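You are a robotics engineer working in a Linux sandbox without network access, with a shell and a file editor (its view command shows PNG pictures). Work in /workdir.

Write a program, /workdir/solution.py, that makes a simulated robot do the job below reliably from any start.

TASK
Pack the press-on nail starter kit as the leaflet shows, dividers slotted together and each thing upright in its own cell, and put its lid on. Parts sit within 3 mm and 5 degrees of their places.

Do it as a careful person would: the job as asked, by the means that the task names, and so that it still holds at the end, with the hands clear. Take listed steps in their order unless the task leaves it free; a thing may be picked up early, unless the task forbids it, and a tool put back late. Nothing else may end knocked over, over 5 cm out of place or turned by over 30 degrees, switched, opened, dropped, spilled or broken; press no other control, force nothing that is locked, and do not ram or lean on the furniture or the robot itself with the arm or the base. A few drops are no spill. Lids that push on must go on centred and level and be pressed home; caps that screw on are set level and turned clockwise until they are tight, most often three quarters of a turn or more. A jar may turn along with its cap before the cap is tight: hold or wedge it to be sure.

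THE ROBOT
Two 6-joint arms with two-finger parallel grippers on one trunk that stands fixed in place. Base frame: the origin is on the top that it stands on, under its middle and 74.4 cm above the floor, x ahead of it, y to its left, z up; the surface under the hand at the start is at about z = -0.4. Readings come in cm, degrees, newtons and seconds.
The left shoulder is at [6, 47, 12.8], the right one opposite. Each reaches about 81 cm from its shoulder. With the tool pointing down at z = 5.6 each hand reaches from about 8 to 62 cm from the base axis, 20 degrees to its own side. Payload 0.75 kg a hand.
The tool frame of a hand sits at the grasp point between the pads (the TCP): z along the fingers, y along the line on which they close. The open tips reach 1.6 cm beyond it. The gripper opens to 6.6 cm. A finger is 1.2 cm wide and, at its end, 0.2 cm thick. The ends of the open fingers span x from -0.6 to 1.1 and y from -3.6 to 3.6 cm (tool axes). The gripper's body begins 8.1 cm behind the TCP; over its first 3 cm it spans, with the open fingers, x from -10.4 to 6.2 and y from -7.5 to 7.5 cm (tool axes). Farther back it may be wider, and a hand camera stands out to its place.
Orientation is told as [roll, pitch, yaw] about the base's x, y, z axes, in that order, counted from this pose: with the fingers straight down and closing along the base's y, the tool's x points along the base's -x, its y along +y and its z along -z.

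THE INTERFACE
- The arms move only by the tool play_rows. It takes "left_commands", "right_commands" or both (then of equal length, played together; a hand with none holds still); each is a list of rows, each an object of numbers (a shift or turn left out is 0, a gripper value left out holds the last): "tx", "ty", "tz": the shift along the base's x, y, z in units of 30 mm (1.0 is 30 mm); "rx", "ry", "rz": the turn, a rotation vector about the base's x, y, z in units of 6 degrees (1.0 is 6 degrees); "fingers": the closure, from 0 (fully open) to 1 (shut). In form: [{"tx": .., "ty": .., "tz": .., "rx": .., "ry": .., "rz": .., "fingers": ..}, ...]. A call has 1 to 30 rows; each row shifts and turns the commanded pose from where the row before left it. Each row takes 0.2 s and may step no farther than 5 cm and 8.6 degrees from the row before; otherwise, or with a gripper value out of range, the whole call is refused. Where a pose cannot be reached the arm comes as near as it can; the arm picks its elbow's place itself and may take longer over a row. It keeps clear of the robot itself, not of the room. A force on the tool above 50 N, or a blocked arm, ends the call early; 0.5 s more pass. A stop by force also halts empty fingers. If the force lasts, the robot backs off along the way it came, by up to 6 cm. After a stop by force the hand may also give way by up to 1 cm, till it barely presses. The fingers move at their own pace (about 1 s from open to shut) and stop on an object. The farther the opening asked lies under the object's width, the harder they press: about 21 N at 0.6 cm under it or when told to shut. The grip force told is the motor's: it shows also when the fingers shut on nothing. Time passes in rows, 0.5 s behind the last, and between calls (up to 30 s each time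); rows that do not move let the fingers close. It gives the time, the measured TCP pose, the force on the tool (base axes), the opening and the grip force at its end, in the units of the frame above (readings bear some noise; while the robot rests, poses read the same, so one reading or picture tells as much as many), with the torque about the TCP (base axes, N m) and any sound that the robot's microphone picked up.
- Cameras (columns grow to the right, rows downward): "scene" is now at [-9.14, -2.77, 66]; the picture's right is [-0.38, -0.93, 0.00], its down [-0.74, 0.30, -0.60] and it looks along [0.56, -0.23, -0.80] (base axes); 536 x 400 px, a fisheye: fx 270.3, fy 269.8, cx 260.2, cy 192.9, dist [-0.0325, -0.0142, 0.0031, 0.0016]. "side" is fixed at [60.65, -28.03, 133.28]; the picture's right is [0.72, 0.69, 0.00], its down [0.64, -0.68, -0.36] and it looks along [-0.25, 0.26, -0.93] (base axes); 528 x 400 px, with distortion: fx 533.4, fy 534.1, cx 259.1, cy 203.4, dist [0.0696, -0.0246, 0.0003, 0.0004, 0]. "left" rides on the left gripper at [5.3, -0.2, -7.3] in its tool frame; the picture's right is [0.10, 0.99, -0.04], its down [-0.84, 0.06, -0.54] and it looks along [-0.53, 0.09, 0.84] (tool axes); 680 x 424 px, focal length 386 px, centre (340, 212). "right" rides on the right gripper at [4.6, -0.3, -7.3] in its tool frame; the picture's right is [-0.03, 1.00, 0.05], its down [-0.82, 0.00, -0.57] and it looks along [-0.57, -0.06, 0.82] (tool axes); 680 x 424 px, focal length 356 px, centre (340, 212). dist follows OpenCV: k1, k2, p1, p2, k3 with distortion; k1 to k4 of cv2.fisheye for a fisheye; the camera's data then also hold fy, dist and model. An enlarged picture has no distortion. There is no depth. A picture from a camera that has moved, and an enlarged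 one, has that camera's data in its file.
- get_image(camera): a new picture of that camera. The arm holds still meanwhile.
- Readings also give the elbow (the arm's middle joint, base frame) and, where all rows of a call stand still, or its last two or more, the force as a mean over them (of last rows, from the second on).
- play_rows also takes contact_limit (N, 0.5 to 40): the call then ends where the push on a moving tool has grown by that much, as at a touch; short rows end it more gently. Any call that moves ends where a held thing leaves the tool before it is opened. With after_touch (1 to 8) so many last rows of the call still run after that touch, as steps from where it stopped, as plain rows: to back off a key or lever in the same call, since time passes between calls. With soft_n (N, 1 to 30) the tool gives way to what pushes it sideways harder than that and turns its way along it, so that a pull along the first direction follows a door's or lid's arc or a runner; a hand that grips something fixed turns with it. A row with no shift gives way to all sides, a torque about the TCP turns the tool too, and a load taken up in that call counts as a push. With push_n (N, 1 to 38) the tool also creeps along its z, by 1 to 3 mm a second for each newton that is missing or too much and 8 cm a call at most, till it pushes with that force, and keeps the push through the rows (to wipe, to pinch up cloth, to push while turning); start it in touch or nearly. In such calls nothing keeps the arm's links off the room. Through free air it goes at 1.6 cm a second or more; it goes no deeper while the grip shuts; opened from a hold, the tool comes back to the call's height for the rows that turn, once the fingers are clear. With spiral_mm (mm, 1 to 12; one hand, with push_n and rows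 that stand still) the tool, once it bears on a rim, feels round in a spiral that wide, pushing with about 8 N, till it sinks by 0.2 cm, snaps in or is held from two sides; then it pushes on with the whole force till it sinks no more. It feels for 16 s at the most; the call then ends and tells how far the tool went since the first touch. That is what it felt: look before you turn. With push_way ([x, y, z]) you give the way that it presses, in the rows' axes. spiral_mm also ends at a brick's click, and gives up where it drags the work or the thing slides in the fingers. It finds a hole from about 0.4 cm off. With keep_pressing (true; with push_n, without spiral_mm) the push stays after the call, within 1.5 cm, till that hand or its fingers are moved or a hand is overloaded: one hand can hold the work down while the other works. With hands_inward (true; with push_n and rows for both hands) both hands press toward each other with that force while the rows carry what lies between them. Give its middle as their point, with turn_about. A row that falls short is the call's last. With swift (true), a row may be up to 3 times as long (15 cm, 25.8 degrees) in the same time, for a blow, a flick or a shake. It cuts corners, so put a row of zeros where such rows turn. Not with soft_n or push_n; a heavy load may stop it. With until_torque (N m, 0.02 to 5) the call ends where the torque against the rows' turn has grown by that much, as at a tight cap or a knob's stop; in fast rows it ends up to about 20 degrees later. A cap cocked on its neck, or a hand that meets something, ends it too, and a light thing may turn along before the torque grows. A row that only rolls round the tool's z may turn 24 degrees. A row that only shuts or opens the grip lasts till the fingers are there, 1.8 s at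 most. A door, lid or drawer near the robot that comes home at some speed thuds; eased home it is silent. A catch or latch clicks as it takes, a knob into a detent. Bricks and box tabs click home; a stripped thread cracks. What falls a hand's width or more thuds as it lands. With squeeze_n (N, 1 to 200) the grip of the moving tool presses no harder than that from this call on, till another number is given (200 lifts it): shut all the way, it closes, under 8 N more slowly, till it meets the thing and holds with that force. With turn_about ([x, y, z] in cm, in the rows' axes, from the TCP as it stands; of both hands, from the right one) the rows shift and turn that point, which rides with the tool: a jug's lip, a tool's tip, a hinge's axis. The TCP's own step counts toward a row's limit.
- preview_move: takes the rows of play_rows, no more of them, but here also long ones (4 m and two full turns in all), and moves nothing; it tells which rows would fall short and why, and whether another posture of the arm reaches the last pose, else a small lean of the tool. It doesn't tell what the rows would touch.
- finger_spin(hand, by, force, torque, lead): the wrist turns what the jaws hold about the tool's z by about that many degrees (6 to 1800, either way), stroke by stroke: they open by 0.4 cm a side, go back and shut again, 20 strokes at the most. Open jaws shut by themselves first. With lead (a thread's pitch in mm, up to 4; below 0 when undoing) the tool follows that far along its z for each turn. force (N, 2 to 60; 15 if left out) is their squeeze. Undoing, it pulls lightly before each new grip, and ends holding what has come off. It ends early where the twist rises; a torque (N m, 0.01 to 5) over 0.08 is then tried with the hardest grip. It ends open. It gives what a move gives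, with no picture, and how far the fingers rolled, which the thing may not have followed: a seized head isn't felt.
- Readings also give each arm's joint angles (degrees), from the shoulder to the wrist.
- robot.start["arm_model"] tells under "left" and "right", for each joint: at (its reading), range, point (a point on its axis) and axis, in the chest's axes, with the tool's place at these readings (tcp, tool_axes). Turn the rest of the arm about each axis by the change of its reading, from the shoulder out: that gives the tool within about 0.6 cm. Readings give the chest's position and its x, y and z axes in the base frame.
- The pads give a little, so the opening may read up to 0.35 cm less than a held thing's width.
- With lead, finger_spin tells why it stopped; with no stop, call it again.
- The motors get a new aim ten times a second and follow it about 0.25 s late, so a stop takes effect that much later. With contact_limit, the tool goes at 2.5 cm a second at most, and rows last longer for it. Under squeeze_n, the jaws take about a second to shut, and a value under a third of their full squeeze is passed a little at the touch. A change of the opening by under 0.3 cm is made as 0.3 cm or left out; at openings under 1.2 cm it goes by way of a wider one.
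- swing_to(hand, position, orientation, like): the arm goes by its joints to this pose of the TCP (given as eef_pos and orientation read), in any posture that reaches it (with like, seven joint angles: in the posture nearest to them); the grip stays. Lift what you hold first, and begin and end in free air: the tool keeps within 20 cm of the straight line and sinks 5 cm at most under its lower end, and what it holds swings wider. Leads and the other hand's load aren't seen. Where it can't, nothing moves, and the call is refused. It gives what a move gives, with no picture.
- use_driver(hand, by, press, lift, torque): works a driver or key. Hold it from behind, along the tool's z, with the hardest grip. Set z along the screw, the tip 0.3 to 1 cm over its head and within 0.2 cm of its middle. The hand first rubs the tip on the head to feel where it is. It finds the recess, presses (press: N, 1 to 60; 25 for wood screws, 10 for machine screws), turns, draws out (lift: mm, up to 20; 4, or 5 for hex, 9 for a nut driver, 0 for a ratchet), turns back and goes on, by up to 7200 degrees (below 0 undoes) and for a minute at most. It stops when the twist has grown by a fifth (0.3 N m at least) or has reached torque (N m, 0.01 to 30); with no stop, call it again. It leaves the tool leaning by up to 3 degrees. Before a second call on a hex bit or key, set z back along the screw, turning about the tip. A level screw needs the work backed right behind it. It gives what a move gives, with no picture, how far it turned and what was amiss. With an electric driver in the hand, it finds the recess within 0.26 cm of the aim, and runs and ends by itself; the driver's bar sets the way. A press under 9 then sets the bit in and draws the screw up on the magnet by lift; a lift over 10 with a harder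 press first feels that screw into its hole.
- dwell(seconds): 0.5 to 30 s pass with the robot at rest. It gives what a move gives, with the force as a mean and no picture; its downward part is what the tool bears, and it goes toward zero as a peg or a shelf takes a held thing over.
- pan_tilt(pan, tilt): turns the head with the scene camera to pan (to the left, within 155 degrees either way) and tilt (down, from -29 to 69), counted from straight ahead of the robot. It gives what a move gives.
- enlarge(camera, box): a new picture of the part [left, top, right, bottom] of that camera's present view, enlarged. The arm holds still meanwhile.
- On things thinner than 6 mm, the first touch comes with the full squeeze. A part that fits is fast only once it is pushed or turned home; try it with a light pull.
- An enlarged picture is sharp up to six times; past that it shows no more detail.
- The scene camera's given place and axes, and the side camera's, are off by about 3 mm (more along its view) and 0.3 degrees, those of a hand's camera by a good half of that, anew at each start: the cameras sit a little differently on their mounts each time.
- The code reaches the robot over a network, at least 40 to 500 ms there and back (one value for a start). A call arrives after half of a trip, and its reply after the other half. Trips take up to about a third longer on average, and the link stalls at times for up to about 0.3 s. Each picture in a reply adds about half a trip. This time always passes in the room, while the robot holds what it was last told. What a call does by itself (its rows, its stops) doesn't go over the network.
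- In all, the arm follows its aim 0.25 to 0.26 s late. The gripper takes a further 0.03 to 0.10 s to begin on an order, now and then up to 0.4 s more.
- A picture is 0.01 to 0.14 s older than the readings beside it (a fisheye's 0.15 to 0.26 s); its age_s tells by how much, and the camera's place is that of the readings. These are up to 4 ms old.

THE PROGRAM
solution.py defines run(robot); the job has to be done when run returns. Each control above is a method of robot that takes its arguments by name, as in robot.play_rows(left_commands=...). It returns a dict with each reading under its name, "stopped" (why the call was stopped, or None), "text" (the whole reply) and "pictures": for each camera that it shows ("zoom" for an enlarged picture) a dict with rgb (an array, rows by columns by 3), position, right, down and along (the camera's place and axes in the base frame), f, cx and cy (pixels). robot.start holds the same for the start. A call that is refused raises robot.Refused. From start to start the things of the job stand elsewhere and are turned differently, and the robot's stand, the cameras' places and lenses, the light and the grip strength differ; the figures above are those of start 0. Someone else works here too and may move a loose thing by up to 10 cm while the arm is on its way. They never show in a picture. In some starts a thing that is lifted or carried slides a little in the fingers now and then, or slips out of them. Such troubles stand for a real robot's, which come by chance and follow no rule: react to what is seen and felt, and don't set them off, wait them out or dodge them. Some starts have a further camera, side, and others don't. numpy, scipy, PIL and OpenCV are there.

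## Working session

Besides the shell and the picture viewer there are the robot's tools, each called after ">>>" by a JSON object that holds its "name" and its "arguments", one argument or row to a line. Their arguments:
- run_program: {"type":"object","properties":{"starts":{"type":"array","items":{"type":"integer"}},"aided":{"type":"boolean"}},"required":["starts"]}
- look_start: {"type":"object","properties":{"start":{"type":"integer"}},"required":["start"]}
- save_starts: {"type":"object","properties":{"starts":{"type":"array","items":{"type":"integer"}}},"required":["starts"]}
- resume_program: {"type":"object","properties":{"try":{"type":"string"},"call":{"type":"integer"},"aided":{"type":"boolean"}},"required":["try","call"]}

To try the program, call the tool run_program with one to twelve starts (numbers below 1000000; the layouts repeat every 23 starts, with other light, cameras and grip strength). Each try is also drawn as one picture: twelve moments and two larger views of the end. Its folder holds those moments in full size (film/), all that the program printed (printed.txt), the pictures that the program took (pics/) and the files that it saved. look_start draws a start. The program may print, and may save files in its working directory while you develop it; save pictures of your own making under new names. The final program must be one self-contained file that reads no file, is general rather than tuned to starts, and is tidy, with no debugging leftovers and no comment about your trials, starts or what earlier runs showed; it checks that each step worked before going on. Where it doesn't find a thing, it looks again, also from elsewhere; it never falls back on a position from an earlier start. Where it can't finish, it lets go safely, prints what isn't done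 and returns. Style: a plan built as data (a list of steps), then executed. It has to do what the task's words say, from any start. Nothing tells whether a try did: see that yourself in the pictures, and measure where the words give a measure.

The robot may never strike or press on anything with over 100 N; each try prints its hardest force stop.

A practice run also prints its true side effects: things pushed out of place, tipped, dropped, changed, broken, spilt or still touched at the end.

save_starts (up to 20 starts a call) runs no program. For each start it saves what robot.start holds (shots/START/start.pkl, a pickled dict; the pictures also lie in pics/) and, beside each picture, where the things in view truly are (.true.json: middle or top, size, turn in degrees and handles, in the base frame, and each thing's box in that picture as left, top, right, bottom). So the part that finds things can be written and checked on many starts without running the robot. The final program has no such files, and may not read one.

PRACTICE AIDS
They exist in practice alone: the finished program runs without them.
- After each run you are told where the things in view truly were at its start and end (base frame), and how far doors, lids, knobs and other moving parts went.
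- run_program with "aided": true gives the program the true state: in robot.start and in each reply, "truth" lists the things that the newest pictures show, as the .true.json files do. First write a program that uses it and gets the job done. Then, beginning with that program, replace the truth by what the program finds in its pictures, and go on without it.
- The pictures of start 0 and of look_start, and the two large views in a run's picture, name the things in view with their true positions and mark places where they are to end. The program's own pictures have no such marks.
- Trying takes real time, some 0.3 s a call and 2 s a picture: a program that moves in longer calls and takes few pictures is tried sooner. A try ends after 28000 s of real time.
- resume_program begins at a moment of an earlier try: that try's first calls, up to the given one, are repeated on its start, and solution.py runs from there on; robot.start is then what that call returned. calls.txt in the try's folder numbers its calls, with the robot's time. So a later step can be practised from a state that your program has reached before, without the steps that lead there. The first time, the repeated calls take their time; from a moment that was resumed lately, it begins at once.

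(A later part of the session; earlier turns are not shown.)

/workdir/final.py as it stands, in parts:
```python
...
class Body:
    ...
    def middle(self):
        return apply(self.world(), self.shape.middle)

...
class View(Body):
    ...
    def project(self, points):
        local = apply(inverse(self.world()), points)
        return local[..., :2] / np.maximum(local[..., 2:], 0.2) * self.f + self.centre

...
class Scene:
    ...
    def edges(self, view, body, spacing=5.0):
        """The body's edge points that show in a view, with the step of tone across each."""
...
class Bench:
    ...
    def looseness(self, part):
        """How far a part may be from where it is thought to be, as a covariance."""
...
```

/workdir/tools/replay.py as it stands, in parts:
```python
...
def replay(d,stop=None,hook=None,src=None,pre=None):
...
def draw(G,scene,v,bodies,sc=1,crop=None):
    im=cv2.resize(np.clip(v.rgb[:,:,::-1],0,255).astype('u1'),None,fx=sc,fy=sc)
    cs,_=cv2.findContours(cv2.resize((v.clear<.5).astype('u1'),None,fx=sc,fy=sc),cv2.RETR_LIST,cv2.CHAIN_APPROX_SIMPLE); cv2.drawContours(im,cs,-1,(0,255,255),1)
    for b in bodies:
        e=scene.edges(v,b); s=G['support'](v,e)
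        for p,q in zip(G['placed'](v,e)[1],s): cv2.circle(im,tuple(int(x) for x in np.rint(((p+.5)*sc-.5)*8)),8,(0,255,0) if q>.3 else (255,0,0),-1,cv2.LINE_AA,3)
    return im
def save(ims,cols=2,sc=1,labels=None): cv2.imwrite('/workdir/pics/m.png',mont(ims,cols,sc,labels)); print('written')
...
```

```bash
cd /workdir && cat src/dbg.py; cat tools/replay.py; cat tools/sk.py; cat tools/snap.py; cat tools/build.sh
```

```text
# ---- development wrapper: logs every call
import pickle as _pk, time as _tm, os as _os, traceback as _tb
np.set_printoptions(precision=2,suppress=True,linewidth=250,floatmode='fixed',legacy='1.25')
class _Rec:
    def __init__(s, robot):
        s._r=robot; s.Refused=robot.Refused; s.start=robot.start; s.log=[('start',{},s._strip(robot.start))]; s.t0=_tm.time()
    def _strip(s,r):
        d={k:v for k,v in r.items() if k!='pictures'}
        d['pictures']={c:{a:b for a,b in p.items() if a!='rgb'} for c,p in r.get('pictures',{}).items()}
        return d
    def __getattr__(s,name):
        f=getattr(s._r,name)
        def g(**kw):
            try: r=f(**kw)
            except s.Refused as e:
                s.log.append((name,kw,{'refused':str(e)})); raise
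            d=s._strip(r); d['wall']=_tm.time()-s.t0
            s.log.append((name,kw,d))
            if r.get('stopped'): _T('STOPPED',r['stopped'])
            for l in r.get('text','').split('\n'):
                if 'sound' in l or 'heard' in l: _T('SOUND',l)
            return r
        return g
_G={'trace':[],'hook':None,'fit':None}
def _T(*a): _G['trace'].append(f"{len(_G['rec'].log)-1} "+' '.join('%.2f'%x if isinstance(x,(float,np.floating)) else str(x) for x in a))
def _d(P):
    d=untwist(P); return '[%.1f %.1f %.1f|%.1f %.1f %.1f]'%(*d[:3]*10,*d[3:]/DEG)
def _wrap(cls,name,f):
    o=getattr(cls,name); setattr(cls,name,lambda *a,**k:f(o,*a,**k))
_fit=fit
def fit(scene,sights,free,*a,**k):
    if len(free)>1: _G['fit']=sights
    return _fit(scene,sights,free,*a,**k)
_pres=presence
def presence(scene,view,body):
    r=_pres(scene,view,body); _G.setdefault('pres',{})[body.name]=r; return r
def _i(P):
    d=untwist(P); return '[%.0f %.0f %.0f|%.0f %.0f %.0f]'%tuple(np.rint(np.r_[d[:3]*10,d[3:]/DEG])+0.0)
def _rel(job,p):
    M=inverse(job.goal(_G['steps'][p.name]).world())@p.world()
    M=M@at(yaw=-yaw_of(M)) if not p.kind.turns else min(alike(p,M),key=lambda P:abs(yaw_of(P)))
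    return M
def _look(o,job,arm,parts,*a,**k):
    t=arm.tool.pose; b=[p.pose for p in parts]; _G['fit']=None; _G['pres']={}; _G['job']=job
    try: return o(job,arm,parts,*a,**k)
    finally:
        S=_G['fit'] or []; V=list(dict.fromkeys(v for v,_ in S))
        def sup(v,p):
            s=support(v,job.scene.edges(v,p),2); return '%d'%(100*s.mean()) if len(s)>8 else '-'
        def ch(P):
            d=untwist(P); return _i(P) if norm(d[:3])>.15 or norm(d[3:])>1.2*DEG else ''
        _T(' look',_i(inverse(t)@arm.tool.pose) if norm((t-arm.tool.pose)[:3,3])>.15 else '',
           *[f"{p.name[:3]}{ch(p.pose@inverse(q) if p is arm.held else inverse(q)@p.pose)} {'/'.join(sup(v,p) for v in V)}{' p%d'%(100*_G['pres'][p.name]) if p.name in _G['pres'] else ''}" for p,q in list(zip(parts,b))[-3:]],
           'rel'+_d(_rel(job,parts[-1]))+_true(job,parts[-1]) if len(parts)>=2 and parts[-1].name in _G['steps'] else '')
        if _G['hook']: _G['hook'](job,arm,parts,S,V)
_wrap(Bench,'look',_look); _G['steps']={}
def _co(o,job,step,*a):
    _G['steps'][step.part]=step; _G['job']=job; _T('STEP',step.part); return o(job,step,*a)
_wrap(Job,'carry_out',_co)
def _ts(o,job,*a,**k):
    b={n:p.world() for n,p in job.parts.items()}; _G['pres']={}; _G['job']=job
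    try: return o(job,*a,**k)
    finally:
        _T('STOCK','missing',[p.name for p in job.missing()],'moved',[(n,p.middle().round(1).tolist(),round(p.world()[2,2],1)) for n,p in job.parts.items() if norm((p.world()-b[n])[:3,3])>.4],
           *[f"{n[:3]}{_i(_rel(job,job.parts[n]))}p{100*_G['pres'].get(n,0):.0f}" for n in list(_G['steps'])[_G.get('k',0):]])
_wrap(Bench,'take_stock',_ts)
def _cp(o,job,*a,**k):
    _G['k']=len(_G['steps']); return o(job,*a,**k)
_wrap(Job,'complete',_cp)
def _pick(o,job,part,route):
    f=lambda P:'(%.0f %.0f yaw %.0f bend %.0f)'%(*P[:2,3],yaw_of(P@DOWN)/DEG,route.arm.calibration.solve(P)[2]/DEG)
    _T('pick',route.arm.hand,route.cost,'tilt %.0f'%(np.arccos(min(1,-route.grasp.pose[2,2]))/DEG),f(route.source@route.grasp.pose),f(route.destination@route.grasp.pose)); return o(job,part,route)
_wrap(Job,'pick',_pick)
def _al(o,arm,pose,points,play,offset=np.eye(4),*a,**k):
    n=len(_G['rec'].log); r=o(arm,pose,points,play,offset,*a,**k); n=len(_G['rec'].log)-n
    if n>5: _T('  align',n,_i(inverse(pose)@arm.tool.pose@offset))
    return r
_wrap(Arm,'align',_al)
def _sf(o,arm,*a,**k):
    t=arm.tool.pose; r=o(arm,*a,**k); _T('  grip',float(arm.opening)); return r
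_wrap(Arm,'shut',_sf)
def _lg(o,job,*a,**k):
    _T('  letgo'); return o(job,*a,**k)
_wrap(Job,'let_go',_lg)
_fs=follow_slide
def follow_slide(scene,views,part,*a):
    b=part.pose; r=_fs(scene,views,part,*a)
    d=getattr(scene,'debug',(1,0,0))[:3]
    if part.pose is not b or d[1]>3+1.1*d[0]: _T('  SLIDE','%.0f>%.0f/%d'%d,_i(inverse(b)@part.pose) if part.pose is not b else 'no')
    return r
_ti=Trouble.__init__
def _tr(s,*a): _T('TROUBLE',*a); _ti(s,*a)
Trouble.__init__=_tr
_run=run
def run(robot):
    rec=_G['rec']=_Rec(robot)
    try: _run(rec)
    except Exception as e: _T('CRASH','' if isinstance(e,Trouble) else ' < '.join(f'{f.name}:{f.lineno}' for f in _tb.extract_tb(e.__traceback__)[::-1][:8])+repr(e)); print('CRASH',repr(e)[:200])
    finally:
        open('trace.txt','w').write('\n'.join(_G['trace'])+'\n')
        _pk.dump(rec.log,open('log.pkl','wb')); print('wall',round(_tm.time()-rec.t0),'cpu',round(_tm.process_time()))
_TN={'starter kit box':'box','bow lid':'lid','mini glue bottle':'glue','mini oil bottle':'oil','mini buffer block':'buffer block','mini lotion bottle':'lotion','base coat bottle':'base coat','top coat bottle':'top coat','mini remover bottle':'remover','glitter vial':'glitter','nail case':'red case'}
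def _true(job,p):
    L=[t for n,k,r in _G['rec'].log[-2:] for t in r.get('truth',[])]
    B=[t for t in L if t['name']=='starter kit box']; Q=[t for t in L if p.name.startswith(_TN.get(t['name'],t['name'])) or (t['name']=='nail case' and 'case' in p.name)]
    if not B or not Q or p.name=='blue case': return ''
    b=B[-1]; q=min(Q,key=lambda t:norm(t['centre']-p.middle()))
    want=apply(inverse(job.parts['box'].world())@job.goal(_G['steps'][p.name]).world(),p.shape.middle)
    G=inverse(job.parts['box'].world())@job.goal(_G['steps'][p.name]).world()
    d=(apply(inverse(at(*b['centre'][:2],b['foot_top_z'][0],b['yaw']*DEG)),q['centre'])-want*b['size'][0]/19/p.scale)@G[:3,:3]
    return 'T[%.1f %.1f %.1f|%d]'%(*d*10,q.get('tilt',0))
def _pd(o,S,*a):
    r=o(S,*a); p=S.part
    L=[t for n,k,q in _G['rec'].log[-3:] for t in q.get('truth',[]) if p.name.startswith(_TN.get(t['name'],t['name'])) or (t['name']=='nail case' and 'case' in p.name)]
    t=min(L,key=lambda t:norm(t['centre']-p.middle())) if L else None
    _T('HUNT',p.name[:3],len(S.charts),'p%.0f'%(100*r),p.middle().round(1).tolist(),'tilt %.0f'%(p.tilt()/DEG),*(['true',t['centre'],t['tilt']] if t else [])); return r
_wrap(Sightings,'pin_down',_pd)
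def _col(o,job,arm,parts,*a,**k):
    r=o(job,arm,parts,*a,**k)
    if not arm.held and _G['fit']:
        c=[]
        for v in dict.fromkeys(v for v,_ in _G['fit']):
            px,tn,_=shown_pixels(job.scene,v,parts[-1]); c.append(int(100*likeness(tone(lookup(v.rgb,px)),tn).mean()) if len(px)>5 else -1)
        _G['trace'][-1]+=f' col{c}'
    return r
_wrap(Bench,'look',_col)
def _ho(o,job,part,route):
    _T('TROUBLE handover'); return o(job,part,route)
_wrap(Job,'hand_over',_ho)
def _sk(o,job,view,part,*a):
    global presence
    p0=presence
    def pr(scene,v,b):
        r=p0(scene,v,b)
        if v is not view:
            px,tn,sh=shown_pixels(scene,v,b)
            _T('SEEK',b.name[:3],b.middle().round(1).tolist(),'head %.0f hand %.0f clarity %.0f col %.0f share %.0f lit %.1f'%(100*p0(scene,view,b),100*r,100*clarity(scene,[v],[b]),100*likeness(tone(lookup(v.rgb,px)),tn).mean() if len(px) else -1,100*sh,b.lit))
        return r
    presence=pr
    try: return o(job,view,part,*a)
    finally: presence=p0
_wrap(Bench,'seek',_sk)
def _hv(o,job,parts,margin=1.5):
    v=o(job,parts,margin)
    if margin==3:
        D=[p for p in job.scene.load(parts[0]) if 'divider' in p.name]
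        _T('DIV',*['%d(%d)'%(100*clarity(job.scene,[v],[p]),len(job.scene.edges(v,p).local)) for p in D])
    return v
_wrap(Bench,'head_view',_hv)
"""replay(rundir, stop=None, hook=None) -> namespace of the run's own solution.py, fed with logged replies"""
import sys,pickle,glob,os,cv2,numpy as np
sys.path.insert(0,'/workdir/tools'); from mont import mont
class Stop(BaseException): pass
class Fake:
    class Refused(Exception): pass
    def __init__(s,d,stop):
        s.log=pickle.load(open(d+'/log.pkl','rb')); s.i=0; s.stop=stop; s.d=d
        s.files=sorted([f for f in glob.glob(d+'/pics/*.png') if not os.path.basename(f).startswith('000_')],key=lambda f:int(os.path.basename(f).split('_')[0])); s.start=s.reply(0)
    def reply(s,i):
        r=dict(s.log[i][2]); r['pictures']={c:{**p,'rgb':cv2.imread(s.files.pop(0) if i else f'{s.d}/pics/000_{c}.png')[:,:,::-1].copy()} for c,p in r.get('pictures',{}).items()}
        return r
    def __getattr__(s,n):
        def f(**kw):
            s.i+=1
            if s.i>=len(s.log) or (s.stop and s.i>s.stop): raise Stop
            if s.log[s.i][0]!=n: print('DIVERGED at',s.i,n,s.log[s.i][0]); raise Stop
            if 'refused' in s.log[s.i][2]: raise s.Refused(s.log[s.i][2]['refused'])
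            return s.reply(s.i)
        return f
def replay(d,stop=None,hook=None,src=None,pre=None):
    G={'__name__':'sol'}; exec(compile(open(src or d+'/solution.py').read(),'sol','exec'),G)
    rec=G['_G']['rec']=G['_Rec'](Fake(d,stop))
    if hook: G['_G']['hook']=lambda *a:hook(G,len(rec.log)-1,*a)
    if pre: pre(G)
    try: G['_run'](rec)
    except Stop: pass
    except G['Trouble'] as e: print('trouble',e)
    return G
def draw(G,scene,v,bodies,sc=1,crop=None):
    im=cv2.resize(np.clip(v.rgb[:,:,::-1],0,255).astype('u1'),None,fx=sc,fy=sc)
    cs,_=cv2.findContours(cv2.resize((v.clear<.5).astype('u1'),None,fx=sc,fy=sc),cv2.RETR_LIST,cv2.CHAIN_APPROX_SIMPLE); cv2.drawContours(im,cs,-1,(0,255,255),1)
    for b in bodies:
        e=scene.edges(v,b); s=G['support'](v,e)
        for p,q in zip(G['placed'](v,e)[1],s): cv2.circle(im,tuple(int(x) for x in np.rint(((p+.5)*sc-.5)*8)),8,(0,255,0) if q>.3 else (255,0,0),-1,cv2.LINE_AA,3)
    return im
def save(ims,cols=2,sc=1,labels=None): cv2.imwrite('/workdir/pics/m.png',mont(ims,cols,sc,labels)); print('written')
if __name__=='__main__':
    d=sys.argv[1]; want=[int(x) for x in sys.argv[2].split(',')]; sc=float(sys.argv[3]) if len(sys.argv)>3 else .8; ims=[]
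    def hook(G,i,job,arm,parts,S,V):
        if i in want:
            for v in V: ims.append(draw(G,job.scene,v,[p for u,p in S if u is v]))
    replay(d,max(want),hook); save(ims,2,sc)
import sys; sys.path.insert(0,'/workdir/tools')
from replay import *
ims=[]; want=[int(x) for x in sys.argv[2].split(',')]
def pre(G):
    fs=G['follow_shift']
    def f(scene,views,part):
        i=len(G['_G']['rec'].log)-1
        def show():
            for v in views:
                x,y=(v.project(part.middle())*2).astype(int); im=draw(G,scene,v,[part],2); ims.append(im[max(y-160,0):y+160,max(x-200,0):x+200])
            print(i,part.middle(),G['yaw_of'](part.pose)/G['DEG'])
        if i in want: show()
        fs(scene,views,part)
        if i in want: show()
    G['follow_shift']=f
replay(sys.argv[1],max(want),pre=pre); save(ims,4,1)
"""snap.py runs/X ... : stores the job's state and views before each look / stock-taking in cache/X/. load(file, module) gives them back under new code."""
import sys,pickle,os,types,copy,glob,numpy as np; sys.path.insert(0,'/workdir/tools')
from replay import Fake,Stop,draw,save
def module(path='/workdir/solution.py'):
    m=types.ModuleType('sol'); sys.modules['sol']=m; exec(compile(open(path).read(),'sol','exec'),m.__dict__); return m
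class P(pickle.Pickler):
    def persistent_id(s,o):
        n=type(o).__name__
        if n in ('_Rec','Fake','Imprint'): return ('none',)
        if n=='Kind': return ('kind',[k for k,v in sys.modules['sol'].KINDS.items() if v is o][0])
        if n=='Shape': return ('none',)
        if isinstance(o,np.ndarray) and o.dtype==np.float32 and o.size>1e5: return ('arr',o.astype('f2').tobytes(),o.shape)
class U(pickle.Unpickler):
    def persistent_load(s,i):
        return None if i[0]=='none' else sys.modules['sol'].KINDS[i[1]] if i[0]=='kind' else np.frombuffer(i[1],'f2').reshape(i[2]).astype('f4')
_S={}
def load(f):
    d=U(open(f,'rb')).load(); m=sys.modules['sol']
    for p in d['job'].parts.values():
        k=(p.name,p.scale)
        if k not in _S: _S[k]={a:b for a,b in vars(m.Part(*k)).items() if a not in('pose','parent')}
        vars(p).update(_S[k])
    for k,v in m.Scene().tones.items(): d['job'].scene.tones.setdefault(k,v)
    vars(d['job']).setdefault('astray',set()); vars(d['job']).setdefault('uncalibrated',set())
    if 'hand' in d: d['job'].head_view=lambda *a:d['head']; d['job'].hand_view=lambda *a:d['hand']
    m._G['steps']=d['steps']; m._G['rec']=types.SimpleNamespace(log=[('',{},{})]*(d['i']-1)+[('',{},{'truth':d['truth']})]*2); m._G['trace']=[]
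    return d
def files(pat,kind='look'): return sorted(glob.glob(f'/workdir/cache/{pat}/*_{kind}*.pkl'))
if __name__=='__main__':
  for d in sys.argv[1:]:
    out='/workdir/cache/'+os.path.basename(d); os.makedirs(out,exist_ok=True)
    m=module(d+'/solution.py'); rec=m._G['rec']=m._Rec(Fake(d,None)); look=m.Bench.look; over=m.Bench.overview
    def dump(tag,**k):
        i=len(rec.log)-1; P(open(f'{out}/{i:04d}_{tag}.pkl','wb')).dump(dict(i=i,steps=m._G['steps'],truth=[t for n,_,r in rec.log[-(7 if tag=='stock' else 2):] for t in r.get('truth',[])],**k))
    def nl(job,arm,parts,*a,**k):
        head,hand=job.head_view(parts),job.hand_view(arm); ref=job.head.reference; job.head.reference=None
        dump('look_'+('held' if arm.held else 'free')+str(len(parts))+'_'+parts[-1].name.replace(' ',''),job=job,arm=arm,parts=parts,a=a,k=k,head=head,hand=hand); job.head.reference=ref
        job.head_view=lambda *a:head; job.hand_view=lambda *a:hand
        try: return look(job,arm,parts,*a,**k)
        finally: del job.head_view,job.hand_view
    def no(job):
        v=over(job)
        if job.scene.bodies: dump('stock',job=job,view=v)
        return v
    m.Bench.look=nl; m.Bench.overview=no
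    try: m._run(rec)
    except (Stop,Exception) as e: print(d,repr(e))
cd /workdir; cat src/[0-9]*.py > final.py; cat final.py src/dbg.py > solution.py; python3 -m py_compile solution.py && wc -l final.py
```

```bash
cd /workdir && grep -n "SEEK\|HUNT\|STOCK\|TROUBLE" runs/033_start169/trace.txt | head -20; cat > tools/sk2.py <<'EOF'
import sys; sys.path.insert(0,'/workdir/tools')
from replay import *
ims=[]; want=[int(x) for x in sys.argv[2].split(',')]
def pre(G):
    fs=G['follow_shift']
    def f(scene,views,part):
        i=len(G['_G']['rec'].log)-1
        if i in want:
            p0=part.pose; job=G['_G']['job']
            for s in np.arange(-1.5,1.6,.25):
                part.pose=p0@G['at'](s)
                a=[G['_pres'](scene,v,part) for v in views]
                G['fit'](scene,[(v,part) for v in views],{part:job.looseness(part)},(12,8,5,3))
                print('%.2f'%s,np.round(a,2),'->',G['_d'](G['inverse'](p0)@part.pose),np.round([G['_pres'](scene,v,part) for v in views],2),[len(scene.edges(v,part).local) for v in views],part.lit)
                if abs(s) in (0,1):
                  for v in views:
                    x,y=(v.project(part.middle())*2).astype(int); im=draw(G,scene,v,[part],2); ims.append(im[max(y-200,0):y+200,max(x-250,0):x+250])
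            part.pose=p0
        fs(scene,views,part)
    G['follow_shift']=f
replay(sys.argv[1],max(want),pre=pre); save(ims,2,1)
EOF
python3 tools/sk2.py runs/033_start169 57
```

```text
12:55 SEEK sho [29.9, 22.9, 1.6] head 53 hand 67 clarity 85 col 75 share 100 lit 0.0
13:57 SEEK sho [25.1, 8.9, 1.6] head 59 hand 6 clarity 65 col 83 share 100 lit 0.0
14:59 SEEK sho [30.6, 11.3, 1.6] head 58 hand 47 clarity 76 col 87 share 100 lit 0.0
15:61 SEEK sho [40.5, 5.9, 1.6] head 11 hand 9 clarity 27 col 30 share 100 lit 0.0
16:63 SEEK sho [27.2, 13.7, 1.6] head 16 hand 12 clarity 29 col 47 share 100 lit -0.3
17:65 SEEK sho [24.5, 4.7, 1.6] head 9 hand 6 clarity 18 col 31 share 100 lit 0.2
18:67 SEEK sho [23.7, 28.4, 1.6] head 8 hand 0 clarity 3 col 53 share 100 lit 0.2
19:75 HUNT sho 4 p5 [22.6, -15.9, -0.6] tilt 118 true [25.8, 10.0, 1.4] 0
20:82 HUNT sho 7 p3 [21.8, 15.5, -1.0] tilt 30 true [25.8, 10.0, 1.4] 0
21:91 HUNT sho 10 p5 [21.8, 15.1, -0.8] tilt 30 true [25.8, 10.0, 1.4] 0
22:99 HUNT sho 13 p66 [25.5, 9.8, 1.6] tilt 0 true [25.8, 10.0, 1.4] 0
23:99 STOCK missing [] moved [('short divider 1', [29.9, 22.9, 1.6], 1.0), ('short divider 2', [30.6, 11.3, 1.6], 1.0), ('short divider 3', [25.5, 9.8, 1.6], 1.0)]
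35:142 STOCK missing [] moved [] lon[0 0 0|0 0 0]p0
81:305 STOCK missing [] moved [] sho[0 0 0|0 0 1]p0 sho[0 0 1|0 0 0]p0 sho[0 0 0|1 0 0]p0
143:481 TROUBLE the hand camera does not show the lotion
146:494 SEEK lot [30.0, -0.4, 2.1] head 32 hand 38 clarity 61 col 38 share 100 lit 0.0
147:494 STOCK missing [] moved [('lotion', [30.0, -0.4, 2.1], 1.0)] glu[1 0 0|0 0 0]p0 oil[0 -1 0|0 0 0]p0 buf[0 0 0|0 0 0]p0 lot[-140 -104 -4|0 0 0]p32
217:702 STOCK missing [] moved [] glu[1 0 0|0 0 0]p0 oil[0 -1 0|0 0 0]p0 buf[0 0 0|0 0 0]p0 lot[-1 1 0|0 0 0]p0 bas[-1 -1 0|0 0 0]p0 top[-1 0 0|0 0 0]p0 rem[0 1 0|0 0 0]p0 gli[-1 1 0|0 0 0]p0
228:735 STOCK missing [] moved [] upp[0 0 0|0 0 0]p0
250:806 STOCK missing [] moved [] red[-1 1 0|0 0 0]p0 blu[-1 1 0|0 0 0]p0
-1.50 [0.27 0.10] -> [-10.9 0.0 -0.0|0.0 0.0 0.0] [0.66 0.58] [57, 43] 0.0
-1.25 [0.34 0.41] -> [-10.8 0.0 -0.0|0.0 0.0 0.0] [0.67 0.65] [57, 43] 0.0
-1.00 [0.59 0.64] -> [-10.6 0.0 -0.0|0.0 -0.0 0.0] [0.66 0.64] [56, 43] 0.0
-0.75 [0.20 0.22] -> [-10.5 0.1 -0.1|-0.0 -0.0 0.1] [0.67 0.64] [56, 43] 0.0
-0.50 [0.26 0.24] -> [-10.3 0.1 -0.1|-0.0 -0.0 0.1] [0.67 0.64] [57, 43] 0.0
-0.25 [0.24 0.39] -> [-1.9 0.1 -0.0|0.0 0.0 0.0] [0.04 0.35] [55, 40] 0.0
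0.00 [0.08 0.61] -> [-0.3 0.0 0.0|0.0 -0.0 0.0] [0.06 0.59] [55, 40] 0.0
0.25 [0.16 0.28] -> [0.9 -0.0 0.2|0.0 -0.0 0.0] [0.05 0.63] [52, 40] 0.0
0.50 [0.11 0.34] -> [2.5 0.0 0.1|0.0 -0.0 0.0] [0.17 0.19] [53, 43] 0.0
0.75 [0.15 0.18] -> [10.1 0.1 -0.1|0.0 0.0 0.0] [0.05 0.52] [51, 42] 0.0
1.00 [0.08 0.52] -> [10.6 0.0 0.0|0.0 0.0 -0.0] [0.00 0.46] [53, 41] 0.0
1.25 [0.16 0.20] -> [11.3 -0.0 0.1|0.0 -0.0 -0.0] [0.14 0.49] [53, 42] 0.0
1.50 [0.00 0.00] -> [11.7 -0.1 0.2|-0.0 -0.0 -0.1] [0.15 0.38] [53, 42] 0.0
written
```

View /workdir/pics/m.png

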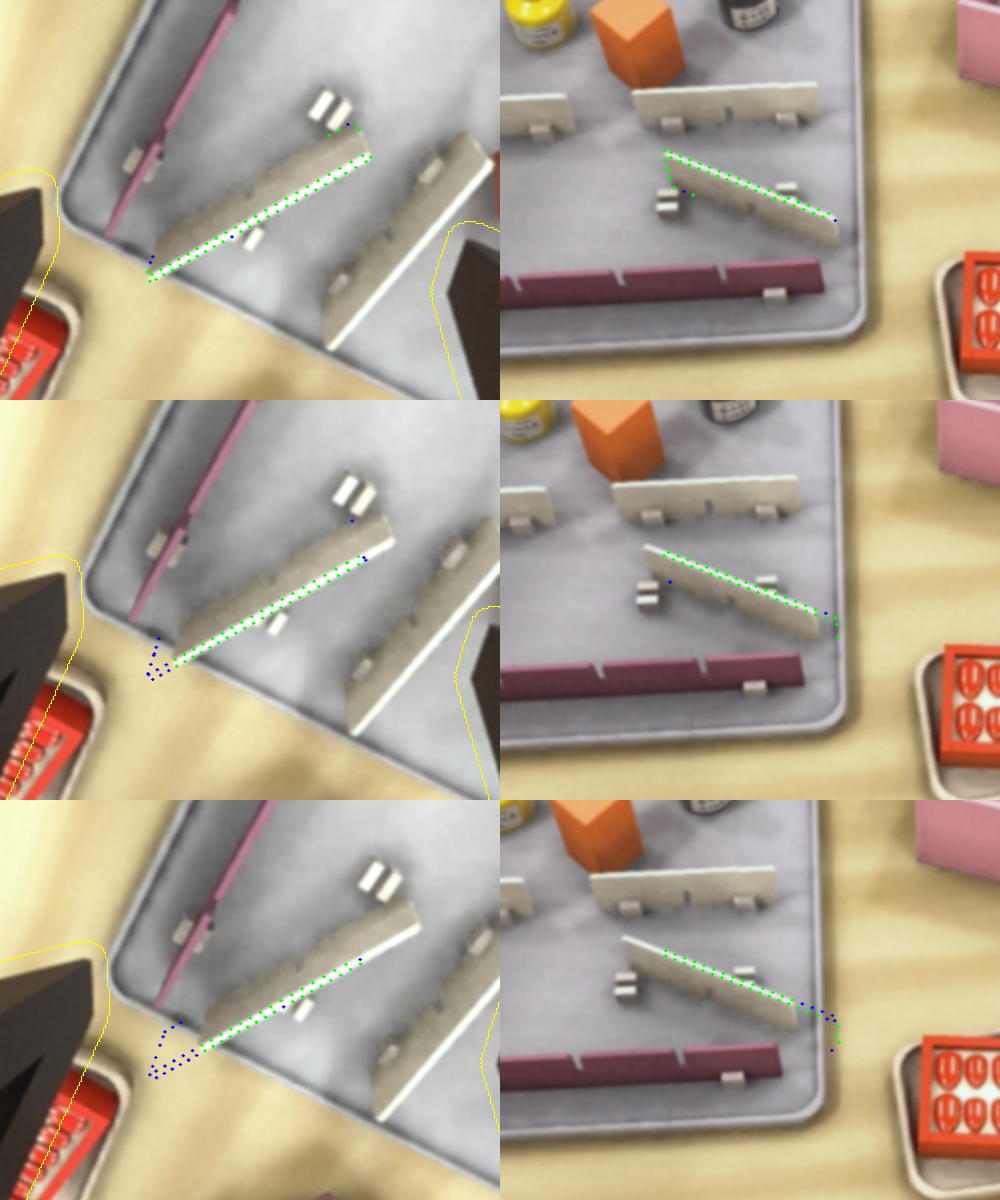

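```bash
cd /workdir && cp -r src src_032 2>/dev/null; sed -n 296,312p src/50_job.py; cat src/20_shapes.py
```

```text
    def looseness(self, part):
        """How far a part may be from where it is thought to be, as a covariance."""
        if part in self.astray:
            return spread(part, 0.25, 0.15, 3 * DEG, 3 * DEG * part.has_yaw())
        if part.parent in self.scene.bodies and part.name not in CELL_THINGS:
            return spread(part, 0.05, 0.12, 1.5 * DEG, 1 * DEG)
        if not self.holder(part):
            # The fuller the box, the more often its height has been measured.
            doubt = 0.25 if part.parent else 1 / len(self.scene.load(part))
            return spread(part, 0.25, 0.12 * doubt, 0.3 * DEG * doubt, 2 * DEG * part.has_yaw())
        to_part = inverse(part.pose)
        transfer = np.array([untwist(to_part @ twist(1e-4 * e) @ part.pose) for e in np.eye(6)]).T / 1e-4
        transfer[5] *= bool(part.kind.turns)
        slide = np.diag([0.15, 0.04, 0.15, 0.7 * DEG, 2 * DEG, 0.7 * DEG])
        return transfer @ slide ** 2 @ transfer.T + 1e-8 * np.eye(6)



# ---------------------------------------------------------------- the kit

# The kit's sizes are nominal; all are multiplied by one scale that is measured on the box.
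COLOURS = {
    "pink": (224, 163, 178), "rib": (205, 185, 177), "cream": (228, 225, 214), "plum": (130, 80, 112),
    "rose": (238, 195, 207), "ribbon": (155, 84, 122), "red": (200, 62, 66), "yellow": (222, 190, 62),
    "orange": (232, 122, 66), "green": (70, 136, 76), "black": (54, 52, 51), "blue": (66, 98, 178),
    "teal": (58, 154, 154), "purple": (122, 70, 152), "paper": (235, 235, 230), "print": (178, 135, 140),
    "card": (230, 224, 209), "wine": (125, 78, 104), "coral": (215, 72, 76), "azure": (72, 108, 196),
    "finger": (40, 38, 38),
}
FLOOR, RIM, PITCH, TRAY = 0.4, 6.6, 4.6, 0.6
SIDES = (1, -1)


def block(x, y, z, material=None):
    return list(itertools.product(x, y, z)), material


def walls(x, y, inner_x, inner_y, z, material):
    return ([block((-x, x), (s * inner_y, s * y), z, material) for s in SIDES]
            + [block((s * inner_x, s * x), (-inner_y, inner_y), z, material) for s in SIDES])


def prism(outline, y, material):
    return [(x, side, z) for x, z in outline for side in y], material


def turned(outline, material):
    return [(r * np.cos(a), r * np.sin(a), z) for r, z in outline for a in np.arange(20) * np.pi / 10], material


def box_solids():
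    solids = walls(9.5, 4.9, 9.1, 4.5, (0, 6.58), "pink") + [block((-9.1, 9.1), (-4.5, 4.5), (0, FLOOR), "pink")]
    rib = [(0.185, FLOOR), (0.585, FLOOR), (0.585, 3.58), (0.37, 3.58), (0.185, 3.0)]
    for s, t in itertools.product(SIDES, SIDES):
        solids += [prism([(k * PITCH + s * a, z) for a, z in rib], (t * 4.1, t * 4.5), "rib") for k in (-1, 0, 1)]
        solids.append(([(t * x, s * a, z) for a, z in rib for x in (8.7, 9.1)], "rib"))
    return solids


def long_divider_solids():
    def flank(slot, s):
        return [(slot + s * 0.19, 1.55), (slot + s * 0.19, 2.86), (slot + s * 0.32, 3.18)]
    outlines = [flank(0, s) + flank(s * PITCH, -s) for s in SIDES]
    outlines += [flank(s * PITCH, s) + [(s * 9.02, 1.55), (s * 9.02, 3.18)] for s in SIDES]
    outlines.append(itertools.product((-9.02, 9.02), (0, 1.55)))
    return [prism(outline, (-0.125, 0.125), "wine") for outline in outlines]


def short_divider_solids():
    return ([block((-4.42, 4.42), (-0.125, 0.125), (1.62, 3.17), "card")]
            + [block((s * 0.19, s * 4.42), (-0.125, 0.125), (0, 1.62), "card") for s in SIDES])


def tier_solids():
    return (walls(9.5, 4.9, 9.1, 4.5, (0.45, 3.05), "cream") + walls(9.1, 4.5, 8.4, 2.76, (0.8, 1.44), "plum")
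            + [block((-9.0, 9.0), (-4.4, 4.4), (0, 0.8), "cream"),
               block((-0.7, 0.7), (-4.5, 4.5), (0.8, 3.05), "plum")])


def lid_solids():
    wing = [(0.78, 0.6), (3.1, 1.41), (3.5, 1.1)]
    return (walls(9.9, 5.3, 9.56, 4.96, (0, 1.7), "rose")
            + [block((-9.9, 9.9), (-5.3, 5.3), (1.7, 2.1), "rose"),
               block((-9.9, 9.9), (-0.9, 0.9), (2.1, 2.12), "ribbon"),
               block((-0.9, 0.9), (-5.3, 5.3), (2.1, 2.12), "ribbon"),
               block((-0.78, 0.78), (-0.91, 0.91), (2.1, 3.82), "ribbon")]
            + [([(s * x, t * y, z) for x, y in wing for t in SIDES for z in (2.1, 3.2)], "ribbon") for s in SIDES])


def on_leaflet(spots, lift=0.0):
    """Points on the leaning leaflet, from places on its sheet of 1000 by 750."""
    flat = [((u - 500) * 0.0406, -lift, (750 - v) * 0.0387) for u, v in spots]
    return apply(twist([0, 0, 0, -29.5 * DEG, 0, 0]), flat)


def leaflet_solids():
    sheet = list(itertools.product((0, 1000), (0, 750)))
    box = np.array([(68, 133), (238, 174), (234, 215), (214, 286), (44, 246), (44, 208)])
    drawings = [box + panel for panel in ((0, 0), (240, 0), (480, 0), (720, 0), (0, 219))]
    drawings += [[(177, 535), (372, 578), (368, 630), (342, 724), (152, 678), (147, 634)],
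                 list(itertools.product((588, 893), (553, 725)))]
    return ([(np.vstack([on_leaflet(sheet), on_leaflet(sheet, -0.1)]), "paper")]
            + [(np.vstack([on_leaflet(d), on_leaflet(d, 0.01)]), "print") for d in drawings])


# spot: a frame between the pads, with y across them and z toward the wrist; depth: how far the tips reach past it.
Grip = namedtuple("Grip", "spot width depth", defaults=[0.6])
EDGE_GRIP = Grip(twist([2.4, 0, 1.585, 90 * DEG, 0, 0]), 3.17, 0.22)
# turns: how often the part looks the same in a full turn; 0 if it is round. Spare grips are for when it has tumbled.
Kind = namedtuple("Kind", "solids turns grips spare_grips", defaults=[[]])


def bottle(colour, body, cap):
    solids = [turned([(body, 0), (body, 2.67), (0.75, 3.27)], colour), turned([(cap, 3.27), (cap, 5.44)], colour)]
    return Kind(solids, 0, [Grip(at(z=4.7), 2 * cap)], [Grip(at(z=z), 2 * body) for z in (0.7, 1.8)])


def case(colour):
    solids = walls(3.7, 2.6, 3.2, 2.1, (0, 1.87), colour)
    solids += [block((-3.2, 3.2), (-2.1, 2.1), *layer) for layer in (((0, 0.3), colour), ((0.3, 1.46), "cream"))]
    nail = [(0.57, 1), (1, 0.72), (0.98, -0.12), (0.62, -0.66), (0.08, -1)]
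    for (x, size), y in itertools.product(zip(np.arange(-2, 3) * 1.25, (0.98, 0.82, 0.86, 0.82, 0.7)), (-1.14, 0.99)):
        outline = [(x + s * u * 0.65 * size, y + v * size) for u, v in nail for s in SIDES]
        solids.append(([(*spot, z) for spot in outline for z in (1.46, 1.52)], colour))
    return Kind(solids, 1, [Grip(at(z=1.6), 5.2)], [Grip(at(2.2 * side, 0, 0.6), 5.2) for side in SIDES])


SHORT_DIVIDER = Kind(short_divider_solids(), 2,
                     [Grip(at(x, 0, 2.3), 0.24) for x in (-2.2, -1.6, 1.6, 2.2)], [EDGE_GRIP])
KINDS = {
    "leaflet": Kind(leaflet_solids(), 1, []),
    "box": Kind(box_solids(), 2, []),
    "lid": Kind(lid_solids(), 2, [Grip(at(z=3.1), 1.82)], [Grip(at(0, 5.13, 0.6), 0.35)]),
    "upper tier": Kind(tier_solids(), 2, [Grip(at(z=2.2, yaw=90 * DEG), 1.4)]),
    "red case": case("coral"),
    "blue case": case("azure"),
    "long divider": Kind(long_divider_solids(), 2, [Grip(at(x, 0, 2), 0.24) for x in (-3, -1.6, 1.6, 3)], [EDGE_GRIP]),
    "buffer block": Kind([block((-1.38, 1.38), (-1.38, 1.38), (0, 5.43), "orange")], 4,
                         [Grip(at(z=4.5), 2.8)], [Grip(at(z=z), 2.8) for z in (1.2, 2.7)]),
    "glue": bottle("red", 1.45, 0.68),
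    "oil": bottle("yellow", 1.52, 0.78),
    "lotion": bottle("green", 1.65, 0.87),
    "base coat": bottle("black", 1.54, 0.72),
    "top coat": bottle("blue", 1.54, 0.72),
    "remover": bottle("teal", 1.64, 0.77),
    "glitter": bottle("purple", 1.42, 0.88),
    "short divider 1": SHORT_DIVIDER,
    "short divider 2": SHORT_DIVIDER,
    "short divider 3": SHORT_DIVIDER,
}


class Part(Body):
    """A thing of the kit. Its origin is in the middle of its foot, x along its length."""

    def __init__(self, name, scale):
        super().__init__(np.eye(4), name=name)
        self.kind = KINDS[name]
        self.resize(scale)

    def resize(self, scale):
        self.scale = scale
        self.shape = self.top = Shape(self.kind.solids, scale)
        if not self.kind.turns:
            upper = [(np.maximum(points, (-9, -9, 2.6)), colour) for points, colour in self.kind.solids]
            self.top = Shape(upper, scale)

    def tilt(self):
        return np.arccos(np.clip(self.world()[2, 2], -1, 1))

    def tumbled(self):
        return self.tilt() > 4 * DEG

    def has_yaw(self):
        return bool(self.kind.turns) or self.tumbled()

    def seen_from(self, eye):
        """From above, a bottle shows only its shoulder and cap: its side mirrors what is around it."""
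        return self.top if unit(eye)[2] > np.cos(27 * DEG) else self.shape
```

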